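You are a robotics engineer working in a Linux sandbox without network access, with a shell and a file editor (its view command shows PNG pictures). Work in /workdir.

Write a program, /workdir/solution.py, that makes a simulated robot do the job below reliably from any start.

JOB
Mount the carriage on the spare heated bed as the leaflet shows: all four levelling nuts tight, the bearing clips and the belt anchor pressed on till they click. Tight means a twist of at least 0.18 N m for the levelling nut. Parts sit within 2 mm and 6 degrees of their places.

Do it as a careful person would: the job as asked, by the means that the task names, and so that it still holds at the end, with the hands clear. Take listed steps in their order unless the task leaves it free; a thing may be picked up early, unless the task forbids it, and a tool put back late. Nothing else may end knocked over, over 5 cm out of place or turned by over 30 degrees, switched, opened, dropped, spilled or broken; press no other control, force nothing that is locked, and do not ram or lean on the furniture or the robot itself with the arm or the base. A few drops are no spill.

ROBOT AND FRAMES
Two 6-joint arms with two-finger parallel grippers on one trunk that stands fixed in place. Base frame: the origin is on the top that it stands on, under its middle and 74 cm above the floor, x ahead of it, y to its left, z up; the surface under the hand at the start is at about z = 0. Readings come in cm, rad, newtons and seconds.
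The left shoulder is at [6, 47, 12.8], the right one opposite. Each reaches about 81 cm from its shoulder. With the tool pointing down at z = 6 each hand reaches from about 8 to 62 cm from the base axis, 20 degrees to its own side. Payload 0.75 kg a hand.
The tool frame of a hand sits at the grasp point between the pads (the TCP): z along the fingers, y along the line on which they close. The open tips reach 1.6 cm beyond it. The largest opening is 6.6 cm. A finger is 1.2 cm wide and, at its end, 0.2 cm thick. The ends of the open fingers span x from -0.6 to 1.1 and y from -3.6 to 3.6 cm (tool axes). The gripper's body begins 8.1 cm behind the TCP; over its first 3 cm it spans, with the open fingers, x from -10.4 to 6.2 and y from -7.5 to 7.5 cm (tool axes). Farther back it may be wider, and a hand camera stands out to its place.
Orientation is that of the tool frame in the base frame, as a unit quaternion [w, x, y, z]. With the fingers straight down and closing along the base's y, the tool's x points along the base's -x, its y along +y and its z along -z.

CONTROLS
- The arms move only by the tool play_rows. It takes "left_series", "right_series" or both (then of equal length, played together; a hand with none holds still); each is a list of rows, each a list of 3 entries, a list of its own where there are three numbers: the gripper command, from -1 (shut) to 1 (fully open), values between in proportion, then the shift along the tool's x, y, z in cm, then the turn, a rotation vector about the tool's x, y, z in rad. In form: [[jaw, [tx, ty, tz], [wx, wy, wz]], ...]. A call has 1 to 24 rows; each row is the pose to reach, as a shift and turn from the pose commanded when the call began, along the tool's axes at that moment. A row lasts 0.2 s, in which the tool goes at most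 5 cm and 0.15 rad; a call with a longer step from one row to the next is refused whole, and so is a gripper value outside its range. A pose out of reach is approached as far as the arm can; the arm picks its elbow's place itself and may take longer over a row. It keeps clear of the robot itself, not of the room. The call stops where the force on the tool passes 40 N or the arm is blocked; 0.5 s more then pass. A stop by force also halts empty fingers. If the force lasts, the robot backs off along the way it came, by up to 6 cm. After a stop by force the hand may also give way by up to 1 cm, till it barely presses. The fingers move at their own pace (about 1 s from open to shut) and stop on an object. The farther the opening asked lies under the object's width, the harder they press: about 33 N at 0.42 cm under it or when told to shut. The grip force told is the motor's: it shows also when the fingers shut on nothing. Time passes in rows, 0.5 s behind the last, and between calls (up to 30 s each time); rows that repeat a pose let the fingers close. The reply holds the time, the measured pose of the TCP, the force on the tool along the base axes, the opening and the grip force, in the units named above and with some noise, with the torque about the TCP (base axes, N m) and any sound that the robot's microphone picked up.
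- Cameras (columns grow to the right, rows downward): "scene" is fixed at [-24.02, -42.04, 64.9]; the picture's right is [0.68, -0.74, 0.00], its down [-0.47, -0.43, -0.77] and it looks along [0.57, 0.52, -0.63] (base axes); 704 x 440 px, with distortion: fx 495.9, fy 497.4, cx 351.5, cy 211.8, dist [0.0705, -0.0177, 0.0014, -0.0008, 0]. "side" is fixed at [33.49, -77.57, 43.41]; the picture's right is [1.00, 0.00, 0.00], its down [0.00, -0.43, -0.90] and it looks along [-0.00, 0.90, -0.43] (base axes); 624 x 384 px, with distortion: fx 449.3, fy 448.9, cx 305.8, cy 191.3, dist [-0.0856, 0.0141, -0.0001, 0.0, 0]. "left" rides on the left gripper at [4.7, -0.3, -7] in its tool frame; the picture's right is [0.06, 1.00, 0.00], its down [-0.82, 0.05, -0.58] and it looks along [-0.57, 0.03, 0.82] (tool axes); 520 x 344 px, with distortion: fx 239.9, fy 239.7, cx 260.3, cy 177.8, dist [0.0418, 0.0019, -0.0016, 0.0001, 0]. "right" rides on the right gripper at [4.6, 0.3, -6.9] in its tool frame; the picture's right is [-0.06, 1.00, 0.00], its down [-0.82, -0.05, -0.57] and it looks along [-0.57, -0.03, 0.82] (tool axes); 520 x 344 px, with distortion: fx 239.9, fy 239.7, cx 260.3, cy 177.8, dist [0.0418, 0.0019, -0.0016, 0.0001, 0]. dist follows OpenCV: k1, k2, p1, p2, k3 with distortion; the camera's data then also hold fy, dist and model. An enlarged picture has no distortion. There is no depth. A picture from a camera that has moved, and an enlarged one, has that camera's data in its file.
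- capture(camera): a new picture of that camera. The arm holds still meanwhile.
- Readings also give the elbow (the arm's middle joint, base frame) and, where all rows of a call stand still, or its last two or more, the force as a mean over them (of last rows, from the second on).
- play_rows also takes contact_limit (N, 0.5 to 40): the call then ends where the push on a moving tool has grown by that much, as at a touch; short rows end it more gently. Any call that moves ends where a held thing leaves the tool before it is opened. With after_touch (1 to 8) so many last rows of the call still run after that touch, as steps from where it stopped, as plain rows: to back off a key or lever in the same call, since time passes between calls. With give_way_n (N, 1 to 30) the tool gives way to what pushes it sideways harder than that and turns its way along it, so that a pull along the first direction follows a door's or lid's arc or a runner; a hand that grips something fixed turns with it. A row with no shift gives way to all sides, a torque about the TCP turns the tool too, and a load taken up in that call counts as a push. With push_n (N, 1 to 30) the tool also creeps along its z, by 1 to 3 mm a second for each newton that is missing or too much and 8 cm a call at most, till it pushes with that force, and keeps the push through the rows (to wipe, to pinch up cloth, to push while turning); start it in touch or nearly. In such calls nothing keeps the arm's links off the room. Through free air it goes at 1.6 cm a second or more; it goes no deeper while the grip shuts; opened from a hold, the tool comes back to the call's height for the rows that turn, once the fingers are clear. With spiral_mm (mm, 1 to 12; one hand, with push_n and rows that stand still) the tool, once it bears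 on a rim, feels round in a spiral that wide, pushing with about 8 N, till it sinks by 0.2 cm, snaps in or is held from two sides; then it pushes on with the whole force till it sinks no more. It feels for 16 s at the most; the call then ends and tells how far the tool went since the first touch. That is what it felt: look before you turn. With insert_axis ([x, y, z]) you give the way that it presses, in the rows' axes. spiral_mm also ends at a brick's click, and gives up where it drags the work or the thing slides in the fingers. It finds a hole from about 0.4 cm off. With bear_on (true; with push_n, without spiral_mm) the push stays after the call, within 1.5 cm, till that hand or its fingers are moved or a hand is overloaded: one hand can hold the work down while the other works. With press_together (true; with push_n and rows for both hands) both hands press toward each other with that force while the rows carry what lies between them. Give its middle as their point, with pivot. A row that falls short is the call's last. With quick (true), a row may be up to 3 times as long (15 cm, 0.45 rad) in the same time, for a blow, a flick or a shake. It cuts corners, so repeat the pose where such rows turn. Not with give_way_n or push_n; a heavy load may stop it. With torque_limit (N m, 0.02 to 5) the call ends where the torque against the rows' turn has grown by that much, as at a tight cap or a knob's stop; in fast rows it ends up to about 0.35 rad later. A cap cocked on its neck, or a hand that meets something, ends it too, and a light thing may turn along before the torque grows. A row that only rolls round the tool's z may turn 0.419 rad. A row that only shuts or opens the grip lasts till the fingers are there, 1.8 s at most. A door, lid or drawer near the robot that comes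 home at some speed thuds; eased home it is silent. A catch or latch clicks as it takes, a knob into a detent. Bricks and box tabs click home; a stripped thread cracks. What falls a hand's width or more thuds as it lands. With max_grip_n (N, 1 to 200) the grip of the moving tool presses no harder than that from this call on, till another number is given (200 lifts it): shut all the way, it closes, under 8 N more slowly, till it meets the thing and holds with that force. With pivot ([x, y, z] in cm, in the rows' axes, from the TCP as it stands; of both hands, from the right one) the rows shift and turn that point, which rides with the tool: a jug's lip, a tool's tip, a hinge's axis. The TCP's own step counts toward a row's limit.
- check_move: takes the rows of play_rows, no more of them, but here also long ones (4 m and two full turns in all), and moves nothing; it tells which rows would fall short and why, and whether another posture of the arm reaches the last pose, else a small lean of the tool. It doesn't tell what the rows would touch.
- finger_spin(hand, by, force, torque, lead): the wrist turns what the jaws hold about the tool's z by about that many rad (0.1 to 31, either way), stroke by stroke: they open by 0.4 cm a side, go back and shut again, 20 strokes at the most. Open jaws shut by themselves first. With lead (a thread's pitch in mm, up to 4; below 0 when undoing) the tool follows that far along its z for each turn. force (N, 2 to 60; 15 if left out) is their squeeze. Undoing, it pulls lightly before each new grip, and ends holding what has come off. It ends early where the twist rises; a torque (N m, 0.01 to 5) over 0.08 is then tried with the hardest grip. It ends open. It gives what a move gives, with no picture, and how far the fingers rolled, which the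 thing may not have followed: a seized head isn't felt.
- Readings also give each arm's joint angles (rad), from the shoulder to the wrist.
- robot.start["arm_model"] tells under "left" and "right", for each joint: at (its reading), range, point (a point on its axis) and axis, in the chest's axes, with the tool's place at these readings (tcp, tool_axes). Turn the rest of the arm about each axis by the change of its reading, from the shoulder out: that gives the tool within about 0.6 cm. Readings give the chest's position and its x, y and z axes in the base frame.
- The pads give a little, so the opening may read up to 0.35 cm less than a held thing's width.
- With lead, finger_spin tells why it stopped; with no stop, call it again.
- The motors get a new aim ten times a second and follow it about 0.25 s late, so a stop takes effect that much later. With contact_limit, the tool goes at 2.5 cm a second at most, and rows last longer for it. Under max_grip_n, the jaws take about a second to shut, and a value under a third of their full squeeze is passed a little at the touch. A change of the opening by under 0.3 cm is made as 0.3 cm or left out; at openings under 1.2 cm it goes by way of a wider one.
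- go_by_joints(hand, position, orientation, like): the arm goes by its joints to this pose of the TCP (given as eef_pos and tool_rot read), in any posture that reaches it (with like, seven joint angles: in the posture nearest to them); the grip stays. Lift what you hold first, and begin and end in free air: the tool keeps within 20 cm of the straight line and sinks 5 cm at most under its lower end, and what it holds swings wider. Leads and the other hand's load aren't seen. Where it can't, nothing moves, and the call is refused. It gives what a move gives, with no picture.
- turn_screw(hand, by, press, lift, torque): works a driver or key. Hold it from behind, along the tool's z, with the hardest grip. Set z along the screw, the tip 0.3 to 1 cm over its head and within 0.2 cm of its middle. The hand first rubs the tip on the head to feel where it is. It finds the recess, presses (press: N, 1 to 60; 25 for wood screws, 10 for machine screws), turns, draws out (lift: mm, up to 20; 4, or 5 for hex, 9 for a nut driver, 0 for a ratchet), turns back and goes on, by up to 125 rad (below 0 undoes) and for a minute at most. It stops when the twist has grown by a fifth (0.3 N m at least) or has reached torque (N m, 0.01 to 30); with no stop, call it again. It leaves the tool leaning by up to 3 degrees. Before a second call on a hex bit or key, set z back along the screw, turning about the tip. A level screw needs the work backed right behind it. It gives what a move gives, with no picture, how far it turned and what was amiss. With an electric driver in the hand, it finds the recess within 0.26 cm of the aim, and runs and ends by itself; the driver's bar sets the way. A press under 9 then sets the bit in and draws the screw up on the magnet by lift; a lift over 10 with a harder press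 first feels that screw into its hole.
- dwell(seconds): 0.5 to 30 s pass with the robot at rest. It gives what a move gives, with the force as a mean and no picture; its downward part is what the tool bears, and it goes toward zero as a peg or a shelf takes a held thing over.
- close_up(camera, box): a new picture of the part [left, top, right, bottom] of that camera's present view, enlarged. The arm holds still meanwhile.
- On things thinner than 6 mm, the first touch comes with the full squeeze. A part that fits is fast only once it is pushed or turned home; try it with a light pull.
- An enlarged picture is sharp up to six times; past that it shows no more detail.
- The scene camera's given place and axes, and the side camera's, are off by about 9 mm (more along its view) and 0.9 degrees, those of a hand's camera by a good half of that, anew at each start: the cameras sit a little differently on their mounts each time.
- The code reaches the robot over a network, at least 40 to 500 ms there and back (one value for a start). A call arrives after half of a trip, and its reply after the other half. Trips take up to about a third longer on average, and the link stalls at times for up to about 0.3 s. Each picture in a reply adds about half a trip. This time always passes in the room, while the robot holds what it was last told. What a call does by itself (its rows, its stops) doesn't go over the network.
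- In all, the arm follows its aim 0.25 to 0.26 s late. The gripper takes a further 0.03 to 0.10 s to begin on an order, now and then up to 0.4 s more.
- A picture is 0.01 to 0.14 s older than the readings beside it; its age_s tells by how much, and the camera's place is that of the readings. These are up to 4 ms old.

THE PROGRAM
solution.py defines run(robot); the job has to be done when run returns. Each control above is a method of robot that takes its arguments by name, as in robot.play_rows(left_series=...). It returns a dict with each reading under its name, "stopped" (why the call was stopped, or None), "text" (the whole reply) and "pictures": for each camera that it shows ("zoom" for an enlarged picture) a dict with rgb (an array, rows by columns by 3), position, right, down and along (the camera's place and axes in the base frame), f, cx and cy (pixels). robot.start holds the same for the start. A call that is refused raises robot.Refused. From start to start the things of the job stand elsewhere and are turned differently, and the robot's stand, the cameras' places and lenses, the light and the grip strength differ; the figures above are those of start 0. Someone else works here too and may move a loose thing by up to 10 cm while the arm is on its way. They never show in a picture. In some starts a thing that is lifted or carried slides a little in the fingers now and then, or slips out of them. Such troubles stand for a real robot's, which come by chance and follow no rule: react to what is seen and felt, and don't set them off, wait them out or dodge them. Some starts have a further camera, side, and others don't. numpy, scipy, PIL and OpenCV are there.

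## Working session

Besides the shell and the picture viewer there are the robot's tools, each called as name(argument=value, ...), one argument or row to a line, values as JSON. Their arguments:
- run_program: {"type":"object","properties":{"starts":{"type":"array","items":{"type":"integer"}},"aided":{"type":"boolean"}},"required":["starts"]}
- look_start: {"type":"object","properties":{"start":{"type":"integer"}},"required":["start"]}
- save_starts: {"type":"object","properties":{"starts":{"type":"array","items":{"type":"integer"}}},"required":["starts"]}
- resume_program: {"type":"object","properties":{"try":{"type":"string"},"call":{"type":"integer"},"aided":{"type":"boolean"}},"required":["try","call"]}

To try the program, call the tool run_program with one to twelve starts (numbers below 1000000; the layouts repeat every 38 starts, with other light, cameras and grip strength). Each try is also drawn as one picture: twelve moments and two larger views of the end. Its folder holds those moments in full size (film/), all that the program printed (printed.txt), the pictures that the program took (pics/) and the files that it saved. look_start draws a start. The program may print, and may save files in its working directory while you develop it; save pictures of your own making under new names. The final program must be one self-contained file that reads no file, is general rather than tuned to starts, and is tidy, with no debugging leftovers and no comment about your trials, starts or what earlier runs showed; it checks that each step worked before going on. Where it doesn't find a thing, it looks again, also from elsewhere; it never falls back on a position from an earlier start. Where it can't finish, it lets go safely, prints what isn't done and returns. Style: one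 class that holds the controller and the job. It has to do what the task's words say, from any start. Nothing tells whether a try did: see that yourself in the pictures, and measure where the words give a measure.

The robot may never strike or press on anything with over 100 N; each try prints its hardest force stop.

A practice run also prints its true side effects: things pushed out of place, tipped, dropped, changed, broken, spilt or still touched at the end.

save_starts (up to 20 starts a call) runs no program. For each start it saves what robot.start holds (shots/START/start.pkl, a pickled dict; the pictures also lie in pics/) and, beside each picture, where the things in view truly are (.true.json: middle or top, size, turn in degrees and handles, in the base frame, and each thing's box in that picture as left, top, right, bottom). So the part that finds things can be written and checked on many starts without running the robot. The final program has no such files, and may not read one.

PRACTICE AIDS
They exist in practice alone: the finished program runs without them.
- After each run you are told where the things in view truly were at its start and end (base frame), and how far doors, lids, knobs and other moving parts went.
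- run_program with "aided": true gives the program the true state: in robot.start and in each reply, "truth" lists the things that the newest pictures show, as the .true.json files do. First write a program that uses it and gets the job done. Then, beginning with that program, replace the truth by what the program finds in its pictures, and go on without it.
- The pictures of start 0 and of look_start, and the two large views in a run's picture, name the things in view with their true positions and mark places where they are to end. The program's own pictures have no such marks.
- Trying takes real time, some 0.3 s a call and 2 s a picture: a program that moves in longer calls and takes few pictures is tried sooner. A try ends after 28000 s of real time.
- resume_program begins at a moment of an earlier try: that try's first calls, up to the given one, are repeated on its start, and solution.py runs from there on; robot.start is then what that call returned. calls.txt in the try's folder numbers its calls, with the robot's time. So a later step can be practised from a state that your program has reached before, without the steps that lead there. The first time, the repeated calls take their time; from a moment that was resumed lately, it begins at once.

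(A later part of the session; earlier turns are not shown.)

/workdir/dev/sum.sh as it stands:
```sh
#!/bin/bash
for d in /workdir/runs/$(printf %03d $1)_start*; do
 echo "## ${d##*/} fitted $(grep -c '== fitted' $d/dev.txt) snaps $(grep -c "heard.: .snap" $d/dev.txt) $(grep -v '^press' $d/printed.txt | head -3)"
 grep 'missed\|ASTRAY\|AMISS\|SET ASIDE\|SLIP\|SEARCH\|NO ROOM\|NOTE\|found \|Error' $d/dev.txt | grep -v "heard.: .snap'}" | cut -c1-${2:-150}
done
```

run_program(
  starts=[141,152,153,154,155,156,157,158,159,160,161,165],
)

```text
start 141: the program ran to its end; ended at 2671 s after 1719 calls; force stops 5, the hardest at 64 N; side effects: none; picture: runs/046_start141/film.png
truly, at the start (base frame, cm): bed carriage middle [38.9, 36.0, 1.9], turned 86.0 degrees; silicone spacer middle [14.6, -22.4, 0.9], turned 178.0 degrees; linear bearing middle [19.8, 13.0, 0.7], turned 47.0 degrees; silicone spacer middle [57.5, -16.5, 0.9], turned -154.0 degrees; linear bearing middle [23.5, -26.9, 0.7], turned -87.0 degrees; silicone spacer middle [21.1, 3.6, 0.9], turned 142.0 degrees; linear bearing middle [41.2, -20.3, 0.7], turned -106.0 degrees; silicone spacer middle [42.7, -13.5, 0.9], turned 94.0 degrees; linear bearing middle [13.1, 3.4, 0.7], turned 2.0 degrees; levelling nut middle [12.3, 8.3, 0.5], turned -18.0 degrees; levelling nut middle [55.6, -11.5, 0.5], turned 127.0 degrees; levelling nut middle [30.9, -24.1, 0.5], turned 73.0 degrees; levelling nut middle [49.8, -7.1, 0.5], turned 85.0 degrees; bearing clip middle [20.2, -19.2, 1.0], turned -172.0 degrees; bearing clip middle [37.1, -32.4, 1.0], turned -30.0 degrees; bearing clip middle [58.8, -20.9, 1.0], turned 94.0 degrees
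truly, at the end (base frame, cm): bed carriage middle [34.7, 8.1, 3.5], turned 90.0 degrees; silicone spacer middle [27.2, -2.0, 2.0], turned 172.0 degrees; linear bearing middle [38.2, 13.3, 4.0], turned 90.0 degrees; silicone spacer middle [42.2, 18.1, 2.0], turned -142.0 degrees; linear bearing middle [31.3, 2.9, 4.0], turned -90.0 degrees; silicone spacer middle [42.2, -1.9, 2.0], turned 142.0 degrees; linear bearing middle [31.3, 13.3, 4.0], turned -90.0 degrees; silicone spacer middle [27.2, 18.1, 2.0], turned 157.0 degrees; linear bearing middle [38.1, 2.9, 4.0], turned 90.0 degrees; levelling nut middle [27.2, 18.0, 3.8], turned -24.0 degrees; levelling nut middle [42.2, 18.0, 3.8], turned 84.0 degrees; levelling nut middle [42.2, -2.0, 3.8], turned 63.0 degrees; levelling nut middle [27.2, -2.0, 3.8], turned 54.0 degrees; bearing clip middle [31.3, 2.9, 4.3], turned 90.0 degrees; bearing clip middle [31.4, 13.3, 4.3], turned 90.0 degrees; bearing clip middle [38.2, 13.3, 4.3], turned 90.0 degrees
press None stops 5, the hardest at 64 N

start 152: the program ran to its end; ended at 2800 s after 1873 calls; force stops 1, the hardest at 40 N; side effects: none; picture: runs/046_start152/film.png
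truly, at the start (base frame, cm): bed carriage middle [35.9, 36.7, 1.9], turned 180.0 degrees; silicone spacer middle [19.2, -1.2, 0.9], turned 89.0 degrees; linear bearing middle [22.8, -21.1, 0.7], turned 86.0 degrees; silicone spacer middle [45.9, -17.6, 0.9], turned 175.0 degrees; linear bearing middle [41.6, -12.3, 0.7], turned 26.0 degrees; silicone spacer middle [8.8, -14.0, 0.9], turned -115.0 degrees; linear bearing middle [48.3, 18.5, 0.7], turned -29.0 degrees; silicone spacer middle [23.2, -14.0, 0.9], turned -141.0 degrees; linear bearing middle [55.9, -11.7, 0.7], turned 67.0 degrees; levelling nut middle [48.4, 0.2, 0.5], turned -101.0 degrees; levelling nut middle [21.1, -31.1, 0.5], turned 8.0 degrees; levelling nut middle [54.4, -17.6, 0.5], turned 127.0 degrees; levelling nut middle [46.4, -23.8, 0.5], turned -53.0 degrees; bearing clip middle [17.3, 3.2, 1.0], turned -65.0 degrees; bearing clip middle [22.3, -7.3, 1.0], turned -76.0 degrees; bearing clip middle [19.1, -16.5, 1.0], turned -76.0 degrees
truly, at the end (base frame, cm): bed carriage middle [34.7, 8.1, 3.5], turned 90.0 degrees; silicone spacer middle [27.3, 18.0, 2.0], turned 97.0 degrees; linear bearing middle [31.2, 2.9, 4.0], turned 90.0 degrees; silicone spacer middle [27.2, -2.0, 2.0], turned 179.0 degrees; linear bearing middle [38.0, 3.0, 4.0], turned -91.0 degrees; silicone spacer middle [42.3, -1.9, 2.0], turned -113.0 degrees; linear bearing middle [31.2, 13.4, 4.0], turned -90.0 degrees; silicone spacer middle [42.2, 18.0, 2.0], turned 173.0 degrees; linear bearing middle [38.1, 13.4, 4.0], turned 90.0 degrees; levelling nut middle [27.2, 18.1, 3.8], turned -122.0 degrees; levelling nut middle [27.2, -1.9, 3.8], turned -25.0 degrees; levelling nut middle [42.2, 18.1, 3.8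], turned 100.0 degrees; levelling nut middle [42.2, -1.9, 3.8], turned -36.0 degrees; bearing clip middle [38.1, 2.9, 4.3], turned -90.0 degrees; bearing clip middle [38.1, 13.3, 4.3], turned 90.0 degrees; bearing clip middle [31.3, 13.3, 4.3], turned 89.0 degrees
press None stops 1, the hardest at 40 N

start 153: the program ran to its end; ended at 4336 s after 2390 calls; force stops 0; side effects: none; picture: runs/046_start153/film.png
truly, at the start (base frame, cm): bed carriage middle [41.1, 37.9, 1.3], turned 92.0 degrees; silicone spacer middle [42.6, -1.7, 0.9], turned 0.0 degrees; linear bearing middle [37.9, -8.1, 0.7], turned -169.0 degrees; silicone spacer middle [39.9, -15.3, 0.9], turned -25.0 degrees; linear bearing middle [16.4, 11.4, 0.7], turned 78.0 degrees; silicone spacer middle [28.8, -2.1, 0.9], turned 156.0 degrees; linear bearing middle [6.7, -15.5, 0.7], turned -92.0 degrees; silicone spacer middle [33.6, -28.5, 0.9], turned -42.0 degrees; linear bearing middle [39.2, -20.4, 0.7], turned 164.0 degrees; levelling nut middle [8.2, -10.9, 0.5], turned 112.0 degrees; levelling nut middle [10.2, 11.6, 0.5], turned -96.0 degrees; levelling nut middle [22.1, -5.2, 0.5], turned 151.0 degrees; levelling nut middle [42.6, -7.4, 0.5], turned -177.0 degrees; bearing clip middle [52.6, -19.4, 1.0], turned -154.0 degrees; bearing clip middle [46.4, -0.8, 1.0], turned -75.0 degrees; bearing clip middle [27.2, -27.4, 1.0], turned 28.0 degrees
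truly, at the end (base frame, cm): bed carriage middle [29.7, 13.1, 3.5], turned -90.0 degrees; silicone spacer middle [22.3, 23.0, 2.0], turned -50.0 degrees; linear bearing middle [26.3, 18.4, 4.0], turned -90.0 degrees; silicone spacer middle [37.3, 23.0, 2.0], turned -44.0 degrees; linear bearing middle [33.1, 7.9, 4.0], turned -90.0 degrees; silicone spacer middle [37.2, 3.0, 2.0], turned 178.0 degrees; linear bearing middle [33.1, 18.3, 4.0], turned -90.0 degrees; silicone spacer middle [22.2, 3.1, 2.0], turned -3.0 degrees; linear bearing middle [26.3, 7.9, 4.0], turned -89.0 degrees; levelling nut middle [22.2, 3.1, 3.8], turned 64.0 degrees; levelling nut middle [37.3, 23.0, 3.8], turned -173.0 degrees; levelling nut middle [22.3, 23.1, 3.8], turned 140.0 degrees; levelling nut middle [37.2, 3.0, 3.8], turned 165.0 degrees; bearing clip middle [33.1, 7.9, 4.3], turned 90.0 degrees; bearing clip middle [26.4, 18.3, 4.3], turned 90.0 degrees; bearing clip middle [26.3, 7.9, 4.3], turned 90.0 degrees
Not done: no clip could be picked up. Still to be mounted: clip, anchor.
press None stops None

start 154: the program ran to its end; ended at 2653 s after 1553 calls; force stops 0; side effects: none; picture: runs/046_start154/film.png
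truly, at the start (base frame, cm): bed carriage middle [29.7, 44.6, 1.9], turned 158.0 degrees; silicone spacer middle [30.6, -3.2, 0.9], turned -92.0 degrees; linear bearing middle [25.7, -22.5, 0.7], turned 39.0 degrees; silicone spacer middle [47.1, -7.9, 0.9], turned -166.0 degrees; linear bearing middle [11.9, -27.6, 0.7], turned 15.0 degrees; silicone spacer middle [24.8, -7.8, 0.9], turned -118.0 degrees; linear bearing middle [2.5, -22.3, 0.7], turned -100.0 degrees; silicone spacer middle [25.9, -26.9, 0.9], turned 26.0 degrees; linear bearing middle [42.7, 10.5, 0.7], turned 150.0 degrees; levelling nut middle [40.0, -8.4, 0.5], turned 132.0 degrees; levelling nut middle [31.4, -26.7, 0.5], turned -116.0 degrees; levelling nut middle [47.0, 4.9, 0.5], turned -158.0 degrees; levelling nut middle [41.9, -15.8, 0.5], turned 168.0 degrees; bearing clip middle [36.9, -21.0, 1.0], turned -161.0 degrees; bearing clip middle [9.1, 5.8, 1.0], turned 102.0 degrees; bearing clip middle [15.3, -3.9, 1.0], turned 111.0 degrees
truly, at the end (base frame, cm): bed carriage middle [29.7, 13.1, 3.5], turned 90.0 degrees; silicone spacer middle [37.3, 3.0, 2.0], turned -82.0 degrees; linear bearing middle [26.2, 18.4, 4.0], turned 91.0 degrees; silicone spacer middle [37.2, 23.1, 2.0], turned 173.0 degrees; linear bearing middle [26.3, 8.0, 4.0], turned 89.0 degrees; silicone spacer middle [22.2, 23.1, 2.0], turned -101.0 degrees; linear bearing middle [33.1, 18.3, 4.0], turned -90.0 degrees; silicone spacer middle [22.2, 3.1, 2.0], turned 36.0 degrees; linear bearing middle [33.0, 8.0, 4.0], turned -90.0 degrees; levelling nut middle [22.3, 23.1, 3.8], turned 59.0 degrees; levelling nut middle [22.2, 3.1, 3.8], turned -134.0 degrees; levelling nut middle [37.3, 23.1, 3.8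], turned 78.0 degrees; levelling nut middle [37.2, 3.1, 3.8], turned 160.0 degrees; bearing clip middle [26.3, 7.9, 4.3], turned -90.0 degrees; bearing clip middle [33.1, 18.3, 4.3], turned 90.0 degrees; bearing clip middle [33.1, 7.9, 4.3], turned 90.0 degrees
press None stops None

start 155: the program ran to its end; ended at 2333 s after 1519 calls; force stops 0; side effects: none; picture: runs/046_start155/film.png
truly, at the start (base frame, cm): bed carriage middle [35.3, 41.1, 1.9], turned 136.0 degrees; silicone spacer middle [50.8, -14.3, 0.9], turned -128.0 degrees; linear bearing middle [18.7, 12.9, 0.7], turned 5.0 degrees; silicone spacer middle [49.9, -35.7, 0.9], turned -125.0 degrees; linear bearing middle [28.6, -13.6, 0.7], turned 18.0 degrees; silicone spacer middle [26.5, -20.2, 0.9], turned 85.0 degrees; linear bearing middle [4.8, -18.8, 0.7], turned 168.0 degrees; silicone spacer middle [24.0, -8.0, 0.9], turned -145.0 degrees; linear bearing middle [14.5, -7.2, 0.7], turned 6.0 degrees; levelling nut middle [49.9, 4.8, 0.5], turned 66.0 degrees; levelling nut middle [48.2, 21.2, 0.5], turned -77.0 degrees; levelling nut middle [43.0, -12.8, 0.5], turned -66.0 degrees; levelling nut middle [49.6, -7.4, 0.5], turned 84.0 degrees; bearing clip middle [39.5, -24.6, 1.0], turned -5.0 degrees; bearing clip middle [19.9, -16.8, 1.0], turned -103.0 degrees; bearing clip middle [61.5, -14.3, 1.0], turned -30.0 degrees
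truly, at the end (base frame, cm): bed carriage middle [34.8, 8.1, 3.5], turned 90.0 degrees; silicone spacer middle [42.3, 18.1, 2.0], turned -141.0 degrees; linear bearing middle [38.1, 2.9, 4.0], turned 90.0 degrees; silicone spacer middle [27.2, 18.1, 2.0], turned -99.0 degrees; linear bearing middle [31.4, 2.9, 4.0], turned 90.0 degrees; silicone spacer middle [27.2, -2.0, 2.0], turned 83.0 degrees; linear bearing middle [38.1, 13.2, 4.0], turned 89.0 degrees; silicone spacer middle [42.2, -2.0, 2.0], turned -112.0 degrees; linear bearing middle [31.4, 13.3, 4.0], turned -90.0 degrees; levelling nut middle [42.2, 18.0, 3.8], turned -41.0 degrees; levelling nut middle [27.2, 18.0, 3.8], turned -147.0 degrees; levelling nut middle [42.2, -2.0, 3.8], turned -66.0 degrees; levelling nut middle [27.2, -2.0, 3.8], turned 81.0 degrees; bearing clip middle [31.4, 13.3, 4.3], turned 90.0 degrees; bearing clip middle [31.3, 2.9, 4.3], turned -90.0 degrees; bearing clip middle [38.2, 13.2, 4.3], turned -90.0 degrees
press None stops None

start 156: the program ran to its end; ended at 2441 s after 1514 calls; force stops 0; side effects: none; picture: runs/046_start156/film.png
truly, at the start (base frame, cm): bed carriage middle [29.1, 41.6, 1.5], turned 165.0 degrees; silicone spacer middle [13.8, 7.4, 0.9], turned -135.0 degrees; linear bearing middle [27.4, -14.4, 0.7], turned 135.0 degrees; silicone spacer middle [18.9, 6.2, 0.9], turned 130.0 degrees; linear bearing middle [47.2, -7.4, 0.7], turned -159.0 degrees; silicone spacer middle [17.5, -25.8, 0.9], turned -17.0 degrees; linear bearing middle [21.6, -16.9, 0.7], turned -44.0 degrees; silicone spacer middle [46.1, -25.2, 0.9], turned 97.0 degrees; linear bearing middle [52.5, 0.8, 0.7], turned -25.0 degrees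; levelling nut middle [44.8, -15.6, 0.5], turned -22.0 degrees; levelling nut middle [17.7, 17.1, 0.5], turned -131.0 degrees; levelling nut middle [6.9, -12.5, 0.5], turned 23.0 degrees; levelling nut middle [51.9, -26.2, 0.5], turned 155.0 degrees; bearing clip middle [64.9, -19.3, 1.0], turned 165.0 degrees; bearing clip middle [48.5, 15.6, 1.0], turned -146.0 degrees; bearing clip middle [25.5, -8.5, 1.0], turned 125.0 degrees
truly, at the end (base frame, cm): bed carriage middle [34.7, 8.1, 3.5], turned 90.0 degrees; silicone spacer middle [42.2, 18.0, 2.0], turned -52.0 degrees; linear bearing middle [31.2, 13.4, 4.0], turned 90.0 degrees; silicone spacer middle [27.2, 18.1, 2.0], turned 144.0 degrees; linear bearing middle [31.2, 2.9, 4.0], turned -90.0 degrees; silicone spacer middle [27.2, -2.0, 2.0], turned -7.0 degrees; linear bearing middle [38.0, 2.9, 4.0], turned 90.0 degrees; silicone spacer middle [42.2, -1.9, 2.0], turned 155.0 degrees; linear bearing middle [38.0, 13.3, 4.0], turned -90.0 degrees; levelling nut middle [42.2, 18.1, 3.8], turned -70.0 degrees; levelling nut middle [27.2, 18.1, 3.8], turned 178.0 degrees; levelling nut middle [42.2, -1.9, 3.8], turned -24.0 degrees; levelling nut middle [27.2, -1.9, 3.8], turned 133.0 degrees; bearing clip middle [38.1, 13.3, 4.3], turned -90.0 degrees; bearing clip middle [38.1, 2.9, 4.3], turned 90.0 degrees; bearing clip middle [31.3, 13.3, 4.3], turned 90.0 degrees
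press None stops None

start 157: the program ran to its end; ended at 2574 s after 1543 calls; force stops 0; side effects: none; picture: runs/046_start157/film.png
truly, at the start (base frame, cm): bed carriage middle [28.6, 55.1, 1.8], turned 32.0 degrees; silicone spacer middle [25.3, -11.2, 0.9], turned 2.0 degrees; linear bearing middle [20.6, -7.7, 0.7], turned 94.0 degrees; silicone spacer middle [21.3, -2.5, 0.9], turned 163.0 degrees; linear bearing middle [40.8, 2.6, 0.7], turned -171.0 degrees; silicone spacer middle [24.9, -5.2, 0.9], turned -104.0 degrees; linear bearing middle [48.8, -19.2, 0.7], turned 32.0 degrees; silicone spacer middle [38.8, -21.7, 0.9], turned 6.0 degrees; linear bearing middle [8.7, -15.8, 0.7], turned -17.0 degrees; levelling nut middle [61.2, -10.2, 0.5], turned -121.0 degrees; levelling nut middle [41.4, -2.9, 0.5], turned 146.0 degrees; levelling nut middle [11.9, -22.6, 0.5], turned 143.0 degrees; levelling nut middle [44.5, 19.0, 0.5], turned -170.0 degrees; bearing clip middle [17.2, -11.6, 1.0], turned -11.0 degrees; bearing clip middle [35.6, 1.7, 1.0], turned 2.0 degrees; bearing clip middle [11.7, 13.2, 1.0], turned -64.0 degrees
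truly, at the end (base frame, cm): bed carriage middle [29.7, 18.1, 3.5], turned -90.0 degrees; silicone spacer middle [22.2, 8.0, 2.0], turned -8.0 degrees; linear bearing middle [33.0, 13.0, 4.0], turned -91.0 degrees; silicone spacer middle [37.2, 8.1, 2.0], turned -20.0 degrees; linear bearing middle [26.3, 23.4, 4.0], turned 90.0 degrees; silicone spacer middle [22.2, 28.0, 2.0], turned -67.0 degrees; linear bearing middle [26.3, 13.0, 4.0], turned -90.0 degrees; silicone spacer middle [37.3, 28.0, 2.0], turned 39.0 degrees; linear bearing middle [33.0, 23.4, 4.0], turned -90.0 degrees; levelling nut middle [37.2, 28.1, 3.8], turned -134.0 degrees; levelling nut middle [22.2, 28.1, 3.8], turned -52.0 degrees; levelling nut middle [22.2, 8.1, 3.8], turned 98.0 degrees; levelling nut middle [37.2, 8.1, 3.8], turned -36.0 degrees; bearing clip middle [33.1, 23.3, 4.3], turned -90.0 degrees; bearing clip middle [26.3, 23.3, 4.3], turned 90.0 degrees; bearing clip middle [26.3, 12.9, 4.3], turned 90.0 degrees
press None stops None

start 158: the program ran to its end; ended at 2727 s after 1738 calls; force stops 0; side effects: none; picture: runs/046_start158/film.png
truly, at the start (base frame, cm): bed carriage middle [34.2, 38.0, 1.9], turned 124.0 degrees; silicone spacer middle [22.7, 17.6, 0.9], turned 52.0 degrees; linear bearing middle [53.9, -23.8, 0.7], turned 61.0 degrees; silicone spacer middle [23.5, -10.2, 0.9], turned -13.0 degrees; linear bearing middle [49.1, 18.7, 0.7], turned 70.0 degrees; silicone spacer middle [22.9, -14.7, 0.9], turned 70.0 degrees; linear bearing middle [17.8, -6.5, 0.7], turned 21.0 degrees; silicone spacer middle [4.3, -12.5, 0.9], turned 179.0 degrees; linear bearing middle [50.2, -36.9, 0.7], turned -78.0 degrees; levelling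 nut middle [12.6, 7.4, 0.5], turned 178.0 degrees; levelling nut middle [43.7, -13.0, 0.5], turned 51.0 degrees; levelling nut middle [50.6, 9.4, 0.5], turned -50.0 degrees; levelling nut middle [50.9, -10.3, 0.5], turned 87.0 degrees; bearing clip middle [42.0, -19.5, 1.0], turned -135.0 degrees; bearing clip middle [48.5, 2.0, 1.0], turned 114.0 degrees; bearing clip middle [48.0, -30.9, 1.0], turned 107.0 degrees
truly, at the end (base frame, cm): bed carriage middle [34.7, 8.1, 3.5], turned 90.0 degrees; silicone spacer middle [27.2, 18.1, 2.0], turned 53.0 degrees; linear bearing middle [31.3, 2.9, 4.0], turned 90.0 degrees; silicone spacer middle [27.2, -2.0, 2.0], turned -7.0 degrees; linear bearing middle [31.2, 13.4, 4.0], turned 90.0 degrees; silicone spacer middle [42.2, -1.9, 2.0], turned 113.0 degrees; linear bearing middle [38.0, 3.0, 4.0], turned -90.0 degrees; linear bearing middle [38.1, 13.3, 4.0], turned -90.0 degrees; levelling nut middle [27.2, 18.1, 3.8], turned 165.0 degrees; levelling nut middle [42.2, -1.9, 3.8], turned 53.0 degrees; levelling nut middle [42.2, 18.1, 3.8], turned -156.0 degrees; levelling nut middle [27.2, -1.9, 3.8], turned 70.0 degrees; bearing clip middle [31.3, 13.3, 4.3], turned 90.0 degrees; bearing clip middle [38.1, 13.3, 4.3], turned 90.0 degrees; bearing clip middle [38.1, 2.9, 4.3], turned 90.0 degrees; bearing clip middle [31.3, 2.9, 4.3], turned -90.0 degrees
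press None stops None

start 159: the program ran to its end; ended at 2806 s after 1727 calls; force stops 0; side effects: none; picture: runs/046_start159/film.png
truly, at the start (base frame, cm): bed carriage middle [33.5, 38.0, 1.9], turned -137.0 degrees; silicone spacer middle [30.3, -30.4, 0.9], turned -132.0 degrees; linear bearing middle [20.5, 13.8, 0.7], turned -170.0 degrees; silicone spacer middle [13.2, -31.2, 0.9], turned -85.0 degrees; linear bearing middle [54.1, -33.6, 0.7], turned 63.0 degrees; silicone spacer middle [12.6, 7.0, 0.9], turned 74.0 degrees; linear bearing middle [16.0, -0.1, 0.7], turned 83.0 degrees; silicone spacer middle [46.6, -14.1, 0.9], turned 169.0 degrees; linear bearing middle [27.8, -12.4, 0.7], turned -33.0 degrees; levelling nut middle [48.3, 16.0, 0.5], turned 164.0 degrees; levelling nut middle [57.8, -21.0, 0.5], turned -74.0 degrees; levelling nut middle [50.1, -0.6, 0.5], turned 71.0 degrees; levelling nut middle [43.2, -21.1, 0.5], turned -6.0 degrees; bearing clip middle [42.4, -10.9, 1.0], turned -101.0 degrees; bearing clip middle [21.7, -23.5, 1.0], turned 40.0 degrees; bearing clip middle [51.2, -18.5, 1.0], turned -29.0 degrees
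truly, at the end (base frame, cm): bed carriage middle [34.7, 8.1, 3.5], turned -90.0 degrees; silicone spacer middle [42.2, 18.1, 2.0], turned -144.0 degrees; linear bearing middle [31.2, 13.4, 4.0], turned 90.0 degrees; silicone spacer middle [27.2, -1.9, 2.0], turned -98.0 degrees; linear bearing middle [31.3, 2.9, 4.0], turned 90.0 degrees; silicone spacer middle [27.2, 18.1, 2.0], turned 113.0 degrees; linear bearing middle [38.1, 3.0, 4.0], turned -90.0 degrees; silicone spacer middle [42.2, -1.9, 2.0], turned -149.0 degrees; linear bearing middle [38.0, 13.3, 4.0], turned -90.0 degrees; levelling nut middle [27.2, 18.1, 3.8], turned 131.0 degrees; levelling nut middle [27.2, -1.9, 3.8], turned 28.0 degrees; levelling nut middle [42.2, 18.1, 3.8], turned 176.0 degrees; levelling nut middle [42.2, -1.9, 3.8], turned 7.0 degrees; bearing clip middle [38.1, 13.3, 4.3], turned -90.0 degrees; bearing clip middle [31.3, 2.9, 4.3], turned -90.0 degrees; bearing clip middle [31.3, 13.3, 4.3], turned 90.0 degrees
press None stops None

start 160: the program ran to its end; ended at 2371 s after 1537 calls; force stops 0; side effects: none; picture: runs/046_start160/film.png
truly, at the start (base frame, cm): bed carriage middle [30.4, 51.7, 1.8], turned -124.0 degrees; silicone spacer middle [16.1, 27.7, 0.9], turned -167.0 degrees; linear bearing middle [44.0, 13.4, 0.7], turned 62.0 degrees; silicone spacer middle [42.3, 5.4, 0.9], turned 63.0 degrees; linear bearing middle [43.0, -6.9, 0.7], turned -33.0 degrees; silicone spacer middle [15.5, -7.4, 0.9], turned -36.0 degrees; linear bearing middle [19.4, -6.7, 0.7], turned 88.0 degrees; silicone spacer middle [22.8, 2.5, 0.9], turned -28.0 degrees; linear bearing middle [13.3, 20.9, 0.7], turned 42.0 degrees; levelling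 nut middle [25.2, -11.6, 0.5], turned -177.0 degrees; levelling nut middle [6.6, -16.9, 0.5], turned -177.0 degrees; levelling nut middle [50.0, -3.5, 0.5], turned 104.0 degrees; levelling nut middle [36.8, -14.5, 0.5], turned -174.0 degrees; bearing clip middle [8.6, 21.3, 1.0], turned 53.0 degrees; bearing clip middle [12.3, -17.3, 1.0], turned -55.0 degrees; bearing clip middle [17.7, -18.1, 1.0], turned 3.0 degrees
truly, at the end (base frame, cm): bed carriage middle [29.7, 18.1, 3.5], turned 90.0 degrees; linear bearing middle [26.2, 23.4, 4.0], turned 90.0 degrees; silicone spacer middle [37.2, 8.1, 2.0], turned -126.0 degrees; linear bearing middle [33.1, 23.4, 4.0], turned 90.0 degrees; silicone spacer middle [22.3, 8.0, 2.0], turned -41.0 degrees; linear bearing middle [33.0, 12.9, 4.0], turned -91.0 degrees; silicone spacer middle [22.2, 28.1, 2.0], turned -22.0 degrees; linear bearing middle [26.2, 13.0, 4.0], turned -90.0 degrees; levelling nut middle [22.2, 28.1, 3.8], turned 48.0 degrees; levelling nut middle [37.2, 8.1, 3.8], turned 123.0 degrees; levelling nut middle [37.2, 28.1, 3.8], turned 63.0 degrees; levelling nut middle [22.2, 8.1, 3.8], turned -174.0 degrees; bearing clip middle [33.1, 12.9, 4.3], turned -90.0 degrees; bearing clip middle [26.3, 12.9, 4.3], turned 90.0 degrees; bearing clip middle [26.3, 23.3, 4.3], turned 90.0 degrees; bearing clip middle [33.1, 23.3, 4.3], turned -90.0 degrees
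press None stops None

start 161: the program ran to its end; ended at 2572 s after 1687 calls; force stops 0; side effects: none; picture: runs/046_start161/film.png
truly, at the start (base frame, cm): bed carriage middle [40.5, 41.9, 1.8], turned -19.0 degrees; silicone spacer middle [42.2, -28.4, 0.9], turned 163.0 degrees; linear bearing middle [28.0, -24.7, 0.7], turned 48.0 degrees; silicone spacer middle [21.6, -0.5, 0.9], turned 162.0 degrees; linear bearing middle [19.0, -5.4, 0.7], turned -144.0 degrees; silicone spacer middle [27.8, -29.5, 0.9], turned 103.0 degrees; linear bearing middle [24.6, -18.7, 0.7], turned 29.0 degrees; silicone spacer middle [39.2, -7.6, 0.9], turned 21.0 degrees; linear bearing middle [31.7, -32.7, 0.7], turned 108.0 degrees; levelling nut middle [41.8, -13.2, 0.5], turned 13.0 degrees; levelling nut middle [28.3, -12.3, 0.5], turned 63.0 degrees; levelling nut middle [15.2, 0.5, 0.5], turned 40.0 degrees; levelling nut middle [52.8, -14.0, 0.5], turned -43.0 degrees; bearing clip middle [48.0, 3.6, 1.0], turned 47.0 degrees; bearing clip middle [54.4, 10.0, 1.0], turned 160.0 degrees; bearing clip middle [13.2, -15.8, 1.0], turned 36.0 degrees
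truly, at the end (base frame, cm): bed carriage middle [34.7, 8.1, 3.5], turned -90.0 degrees; silicone spacer middle [42.3, -2.0, 2.0], turned -151.0 degrees; linear bearing middle [31.3, 13.4, 4.0], turned 90.0 degrees; silicone spacer middle [27.3, 18.0, 2.0], turned -160.0 degrees; linear bearing middle [38.1, 2.9, 4.0], turned 90.0 degrees; silicone spacer middle [42.3, 18.0, 2.0], turned 79.0 degrees; linear bearing middle [31.3, 3.0, 4.0], turned 90.0 degrees; silicone spacer middle [27.2, -1.9, 2.0], turned 37.0 degrees; linear bearing middle [38.1, 13.3, 4.0], turned 89.0 degrees; levelling nut middle [42.3, -2.0, 3.8], turned -14.0 degrees; levelling nut middle [27.3, -1.9, 3.8], turned 20.0 degrees; levelling nut middle [27.3, 18.1, 3.8], turned 46.0 degrees; levelling nut middle [42.3, 18.0, 3.8], turned -60.0 degrees; bearing clip middle [31.3, 2.9, 4.3], turned 90.0 degrees; bearing clip middle [38.1, 13.3, 4.3], turned -90.0 degrees; bearing clip middle [31.4, 13.3, 4.3], turned 90.0 degrees
press None stops None

start 165: the program ran to its end; ended at 2346 s after 1540 calls; force stops 0; side effects: none; picture: runs/046_start165/film.png
truly, at the start (base frame, cm): bed carriage middle [25.1, 36.4, 1.5], turned 76.0 degrees; silicone spacer middle [51.8, 3.1, 0.9], turned 178.0 degrees; linear bearing middle [21.1, 15.2, 0.7], turned 141.0 degrees; silicone spacer middle [36.8, -33.3, 0.9], turned -143.0 degrees; linear bearing middle [46.7, -2.1, 0.7], turned 106.0 degrees; silicone spacer middle [42.4, -23.1, 0.9], turned -4.0 degrees; linear bearing middle [47.3, 3.1, 0.7], turned 130.0 degrees; silicone spacer middle [25.5, -9.1, 0.9], turned 115.0 degrees; linear bearing middle [56.0, -16.0, 0.7], turned -153.0 degrees; levelling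 nut middle [55.4, -24.2, 0.5], turned 176.0 degrees; levelling nut middle [48.7, -19.9, 0.5], turned -110.0 degrees; levelling nut middle [51.3, 9.2, 0.5], turned -73.0 degrees; levelling nut middle [47.8, -10.2, 0.5], turned -74.0 degrees; bearing clip middle [19.9, -26.1, 1.0], turned 25.0 degrees; bearing clip middle [30.0, -19.3, 1.0], turned -136.0 degrees; bearing clip middle [53.0, -3.8, 1.0], turned 162.0 degrees
truly, at the end (base frame, cm): bed carriage middle [34.7, 8.1, 3.5], turned 90.0 degrees; silicone spacer middle [42.2, 18.0, 2.0], turned 84.0 degrees; linear bearing middle [38.1, 2.9, 4.0], turned -90.0 degrees; silicone spacer middle [42.3, -2.0, 2.0], turned -68.0 degrees; linear bearing middle [31.3, 2.9, 4.0], turned 90.0 degrees; silicone spacer middle [27.2, -2.0, 2.0], turned 36.0 degrees; linear bearing middle [38.0, 13.4, 4.0], turned -90.0 degrees; silicone spacer middle [27.2, 18.1, 2.0], turned 160.0 degrees; linear bearing middle [31.2, 13.4, 4.0], turned -90.0 degrees; levelling nut middle [27.2, -1.9, 3.8], turned 173.0 degrees; levelling nut middle [42.2, 18.1, 3.8], turned -145.0 degrees; levelling nut middle [27.2, 18.1, 3.8], turned -178.0 degrees; levelling nut middle [42.2, -1.9, 3.8], turned -43.0 degrees; bearing clip middle [38.1, 2.9, 4.3], turned -90.0 degrees; bearing clip middle [31.3, 2.9, 4.3], turned 90.0 degrees; bearing clip middle [38.1, 13.3, 4.3], turned 90.0 degrees
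press None stops None
```

```bash
cd /workdir; sed -i 's/NO ROOM/NO ROOM\\|RIDING/' dev/sum.sh; dev/sum.sh 46 170
```

```text
## 046_start141 fitted 18 snaps 5 
[1199 1846s] NOTE play_rows {'stopped': 'stopped in row 4 (left hand): the force on the tool passed its limit at 45 N (the readings are from after the stop); the commande
[1206 1855s] NOTE play_rows {'stopped': 'stopped in row 4 (left hand): the force on the tool passed its limit at 58 N (the readings are from after the stop); the commande
[1214 1870s] NOTE play_rows {'stopped': 'stopped in row 4 (left hand): the force on the tool passed its limit at 64 N (the readings are from after the stop); the commande
[1231 1900s] NOTE play_rows {'stopped': 'stopped in row 5 (left hand): the force on the tool passed its limit at 57 N (the readings are from after the stop); the commande
[1240 1922s] NOTE play_rows {'stopped': 'stopped in row 4 (left hand): the force on the tool passed its limit at 54 N (the readings are from after the stop); the commande
[1251 1940s] SEARCH bearing
[1586 2434s] SEARCH anchor
## 046_start152 fitted 18 snaps 5 
[1251 1868s] SET ASIDE bearing
[1691 2503s] SEARCH clip
## 046_start153 fitted 16 snaps 3 Not done: no clip could be picked up. Still to be mounted: clip, anchor.
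[367 576s] NOTE play_rows {'stopped': 'stopped in row 2 (right hand): the held thing left the tool; the commanded pose is now the measured one'}
[959 1517s] SEARCH nut
[1363 2237s] SEARCH bearing
[1663 2779s] SEARCH clip
[1690 2834s] SEARCH clip
[1718 2895s] SEARCH clip
[1746 2955s] SEARCH clip
[1775 3028s] SEARCH clip
[1803 3091s] SEARCH clip
[1831 3152s] SEARCH clip
[1946 3344s] SEARCH clip
[2003 3463s] SEARCH clip
[2031 3526s] SEARCH clip
[2059 3587s] SEARCH clip
[2087 3647s] SEARCH clip
[2116 3719s] SEARCH clip
[2144 3781s] SEARCH clip
[2172 3841s] SEARCH clip
[2200 3901s] SEARCH clip
[2229 3974s] SEARCH clip
[2257 4036s] SEARCH clip
[2285 4097s] SEARCH clip
[2313 4157s] SEARCH clip
[2359 4265s] SEARCH clip
    raise RuntimeError(f"no {kind} could be picked up")
RuntimeError: no clip could be picked up
## 046_start154 fitted 18 snaps 5 
[482 819s] NOTE play_rows {'left hand out of reach, approached as far as the arm can': "row 11 (row 11: the arm would meet the robot's body; short by 0.6 cm and 0.0 rad)"
[732 1271s] SEARCH nut
[1026 1769s] SEARCH bearing
## 046_start155 fitted 18 snaps 5 
## 046_start156 fitted 18 snaps 5 
## 046_start157 fitted 18 snaps 5 
## 046_start158 fitted 18 snaps 5 
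## 046_start159 fitted 18 snaps 5 
[793 1283s] NOTE play_rows {'stopped': 'stopped in row 2 (right hand): the held thing left the tool; the commanded pose is now the measured one'}
## 046_start160 fitted 18 snaps 5 
[477 741s] NOTE play_rows {'stopped': 'stopped in row 10 (left hand): the held thing left the tool; the commanded pose is now the measured one'}
[478 741s] SLIP the nut has slipped out of the left hand
[771 1216s] NOTE play_rows {'stopped': 'stopped in row 2 (right hand): the held thing left the tool; the commanded pose is now the measured one'}
## 046_start161 fitted 18 snaps 5 
## 046_start165 fitted 18 snaps 5 
```

```bash
cd /workdir; ls; wc -l src/*; ls runs | tail -14; dev/sum.sh 46 | head -120
```

```text
clean.sh
dev
mk.sh
pics
runs
shots
solution.py
src
src_036
src_040
src_042
src_043
src_045
start0
v
  172 src/a_geometry.py
  168 src/b_shapes.py
  397 src/c_vision.py
  453 src/d_control.py
   85 src/e_find.py
  319 src/f_handle.py
  272 src/g_place.py
 1866 total
045_start0
045_start127
046_start141
046_start152
046_start153
046_start154
046_start155
046_start156
046_start157
046_start158
046_start159
046_start160
046_start161
046_start165
## 046_start141 fitted 18 snaps 5 
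[1199 1846s] NOTE play_rows {'stopped': 'stopped in row 4 (left hand): the force on the tool passed its limit at 45 N (the readings are from after the
[1206 1855s] NOTE play_rows {'stopped': 'stopped in row 4 (left hand): the force on the tool passed its limit at 58 N (the readings are from after the
[1214 1870s] NOTE play_rows {'stopped': 'stopped in row 4 (left hand): the force on the tool passed its limit at 64 N (the readings are from after the
[1231 1900s] NOTE play_rows {'stopped': 'stopped in row 5 (left hand): the force on the tool passed its limit at 57 N (the readings are from after the
[1240 1922s] NOTE play_rows {'stopped': 'stopped in row 4 (left hand): the force on the tool passed its limit at 54 N (the readings are from after the
[1251 1940s] SEARCH bearing
[1586 2434s] SEARCH anchor
## 046_start152 fitted 18 snaps 5 
[1251 1868s] SET ASIDE bearing
[1691 2503s] SEARCH clip
## 046_start153 fitted 16 snaps 3 Not done: no clip could be picked up. Still to be mounted: clip, anchor.
[367 576s] NOTE play_rows {'stopped': 'stopped in row 2 (right hand): the held thing left the tool; the commanded pose is now the measured one'}
[959 1517s] SEARCH nut
[1363 2237s] SEARCH bearing
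[1663 2779s] SEARCH clip
[1690 2834s] SEARCH clip
[1718 2895s] SEARCH clip
[1746 2955s] SEARCH clip
[1775 3028s] SEARCH clip
[1803 3091s] SEARCH clip
[1831 3152s] SEARCH clip
[1946 3344s] SEARCH clip
[2003 3463s] SEARCH clip
[2031 3526s] SEARCH clip
[2059 3587s] SEARCH clip
[2087 3647s] SEARCH clip
[2116 3719s] SEARCH clip
[2144 3781s] SEARCH clip
[2172 3841s] SEARCH clip
[2200 3901s] SEARCH clip
[2229 3974s] SEARCH clip
[2257 4036s] SEARCH clip
[2285 4097s] SEARCH clip
[2313 4157s] SEARCH clip
[2359 4265s] SEARCH clip
    raise RuntimeError(f"no {kind} could be picked up")
RuntimeError: no clip could be picked up
## 046_start154 fitted 18 snaps 5 
[482 819s] NOTE play_rows {'left hand out of reach, approached as far as the arm can': "row 11 (row 11: the arm would meet the robot's body; short by 
[732 1271s] SEARCH nut
[1026 1769s] SEARCH bearing
## 046_start155 fitted 18 snaps 5 
## 046_start156 fitted 18 snaps 5 
## 046_start157 fitted 18 snaps 5 
## 046_start158 fitted 18 snaps 5 
## 046_start159 fitted 18 snaps 5 
[793 1283s] NOTE play_rows {'stopped': 'stopped in row 2 (right hand): the held thing left the tool; the commanded pose is now the measured one'}
## 046_start160 fitted 18 snaps 5 
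[477 741s] NOTE play_rows {'stopped': 'stopped in row 10 (left hand): the held thing left the tool; the commanded pose is now the measured one'}
[478 741s] SLIP the nut has slipped out of the left hand
[771 1216s] NOTE play_rows {'stopped': 'stopped in row 2 (right hand): the held thing left the tool; the commanded pose is now the measured one'}
## 046_start161 fitted 18 snaps 5 
## 046_start165 fitted 18 snaps 5 
```

View /workdir/runs/046_start153/film.png

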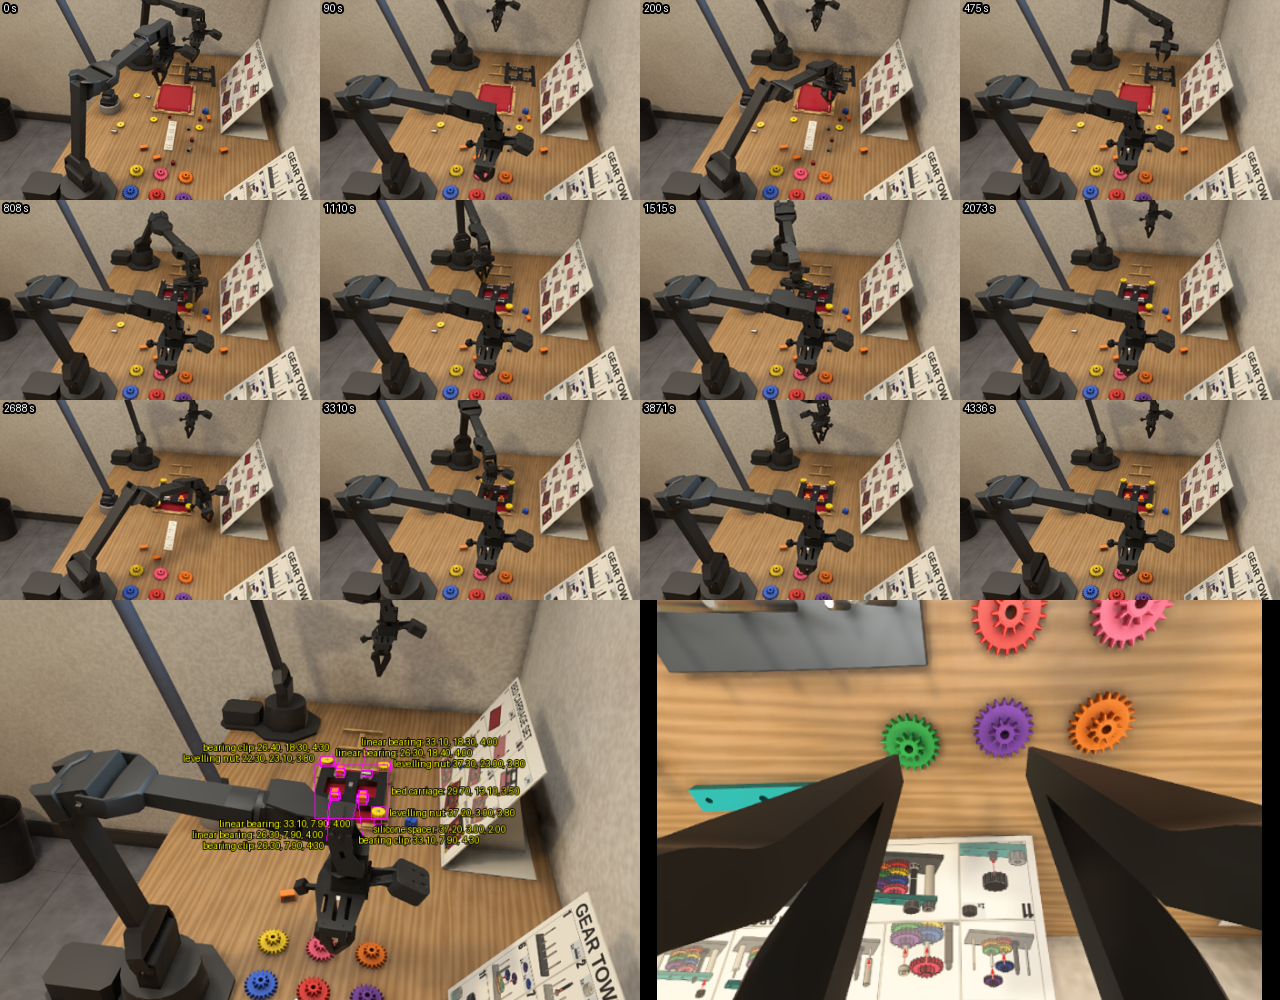

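```bash
cd /workdir; awk -F'[][ ]' '$2<=60' runs/046_start153/dev.txt | cut -c1-260 | head -50; echo ......; awk -F'[][ ]' '$2>=1640 && $2<=1740' runs/046_start153/dev.txt | cut -c1-260 | head -70
```

```text
  File "solution.py", line 1861, in work
    self.mount_part(kind, seat)
    ~~~~~~~~~~~~~~~^^^^^^^^^^^^
  File "solution.py", line 1815, in mount_part
    if self.fit_part(self.fetch(kind, seat), seat):
                     ~~~~~~~~~~^^^^^^^^^^^^
  File "solution.py", line 1550, in fetch
    raise RuntimeError(f"no {kind} could be picked up")

......
[1645 2756s] held 0.87
[1645 2756s] gauge 0.85/215 [ 0.02  0.13  0.04  0.05 -0.03 -0.39] [ 0.27 -0.01  2.28] [-0.26 -0.6 ]
[1648 2759s] held 0.97
[1648 2759s] gauge 0.76/180 [ 0.05  0.08 -0.02  0.04 -0.14 -0.23] [ 0.27 -0.    2.28] [-0.27 -0.53]
[1649 2759s] held 0.86
[1649 2759s] gauge 0.76/160 [ 0.07  0.09 -0.05  0.03 -0.12 -0.25] [0.24 0.01 2.29] [-0.2  -0.83]
[1649 2759s]   trim [-0.05 -0.11 -0.07]
[1650 2762s]   trim [-0.09 -0.07 -0.21]
[1651 2763s]   trim [-0.01 -0.03  0.22]
[1653 2766s]   feel 0.35 0.00 [26.87 17.98] [-0.5, 0.9, 1.4]
[1654 2767s]   feel 0.22 0.12 [26.83 18.02] [0.9, -1.7, 2.6]
[1655 2768s]   feel -0.01 0.14 [26.82 18.01] [0.0, -1.2, 4.5]
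[1655 2768s] stop 0.17 [0.   0.06] [-0.03  0.05 -0.17]
[1656 2769s] press 10 [26.81 18.01  3.41] [1.3, -0.1, 9.1] 0
[1657 2771s] press 16 [26.8  18.02  3.4 ] [3.4, -3.1, 15.2] 0
[1658 2772s] press 22 [26.8  18.02  3.38] [4.3, -5.6, 20.9] 0
[1659 2774s] NOTE play_rows {'heard': 'snap'}
[1659 2774s] press 27 [26.84 18.    3.28] [5.5, -6.2, 25.4] 1
[1663 2779s] == fitted clip
[1663 2779s] SEARCH clip
[1690 2834s] SEARCH clip
[1718 2895s] SEARCH clip
```

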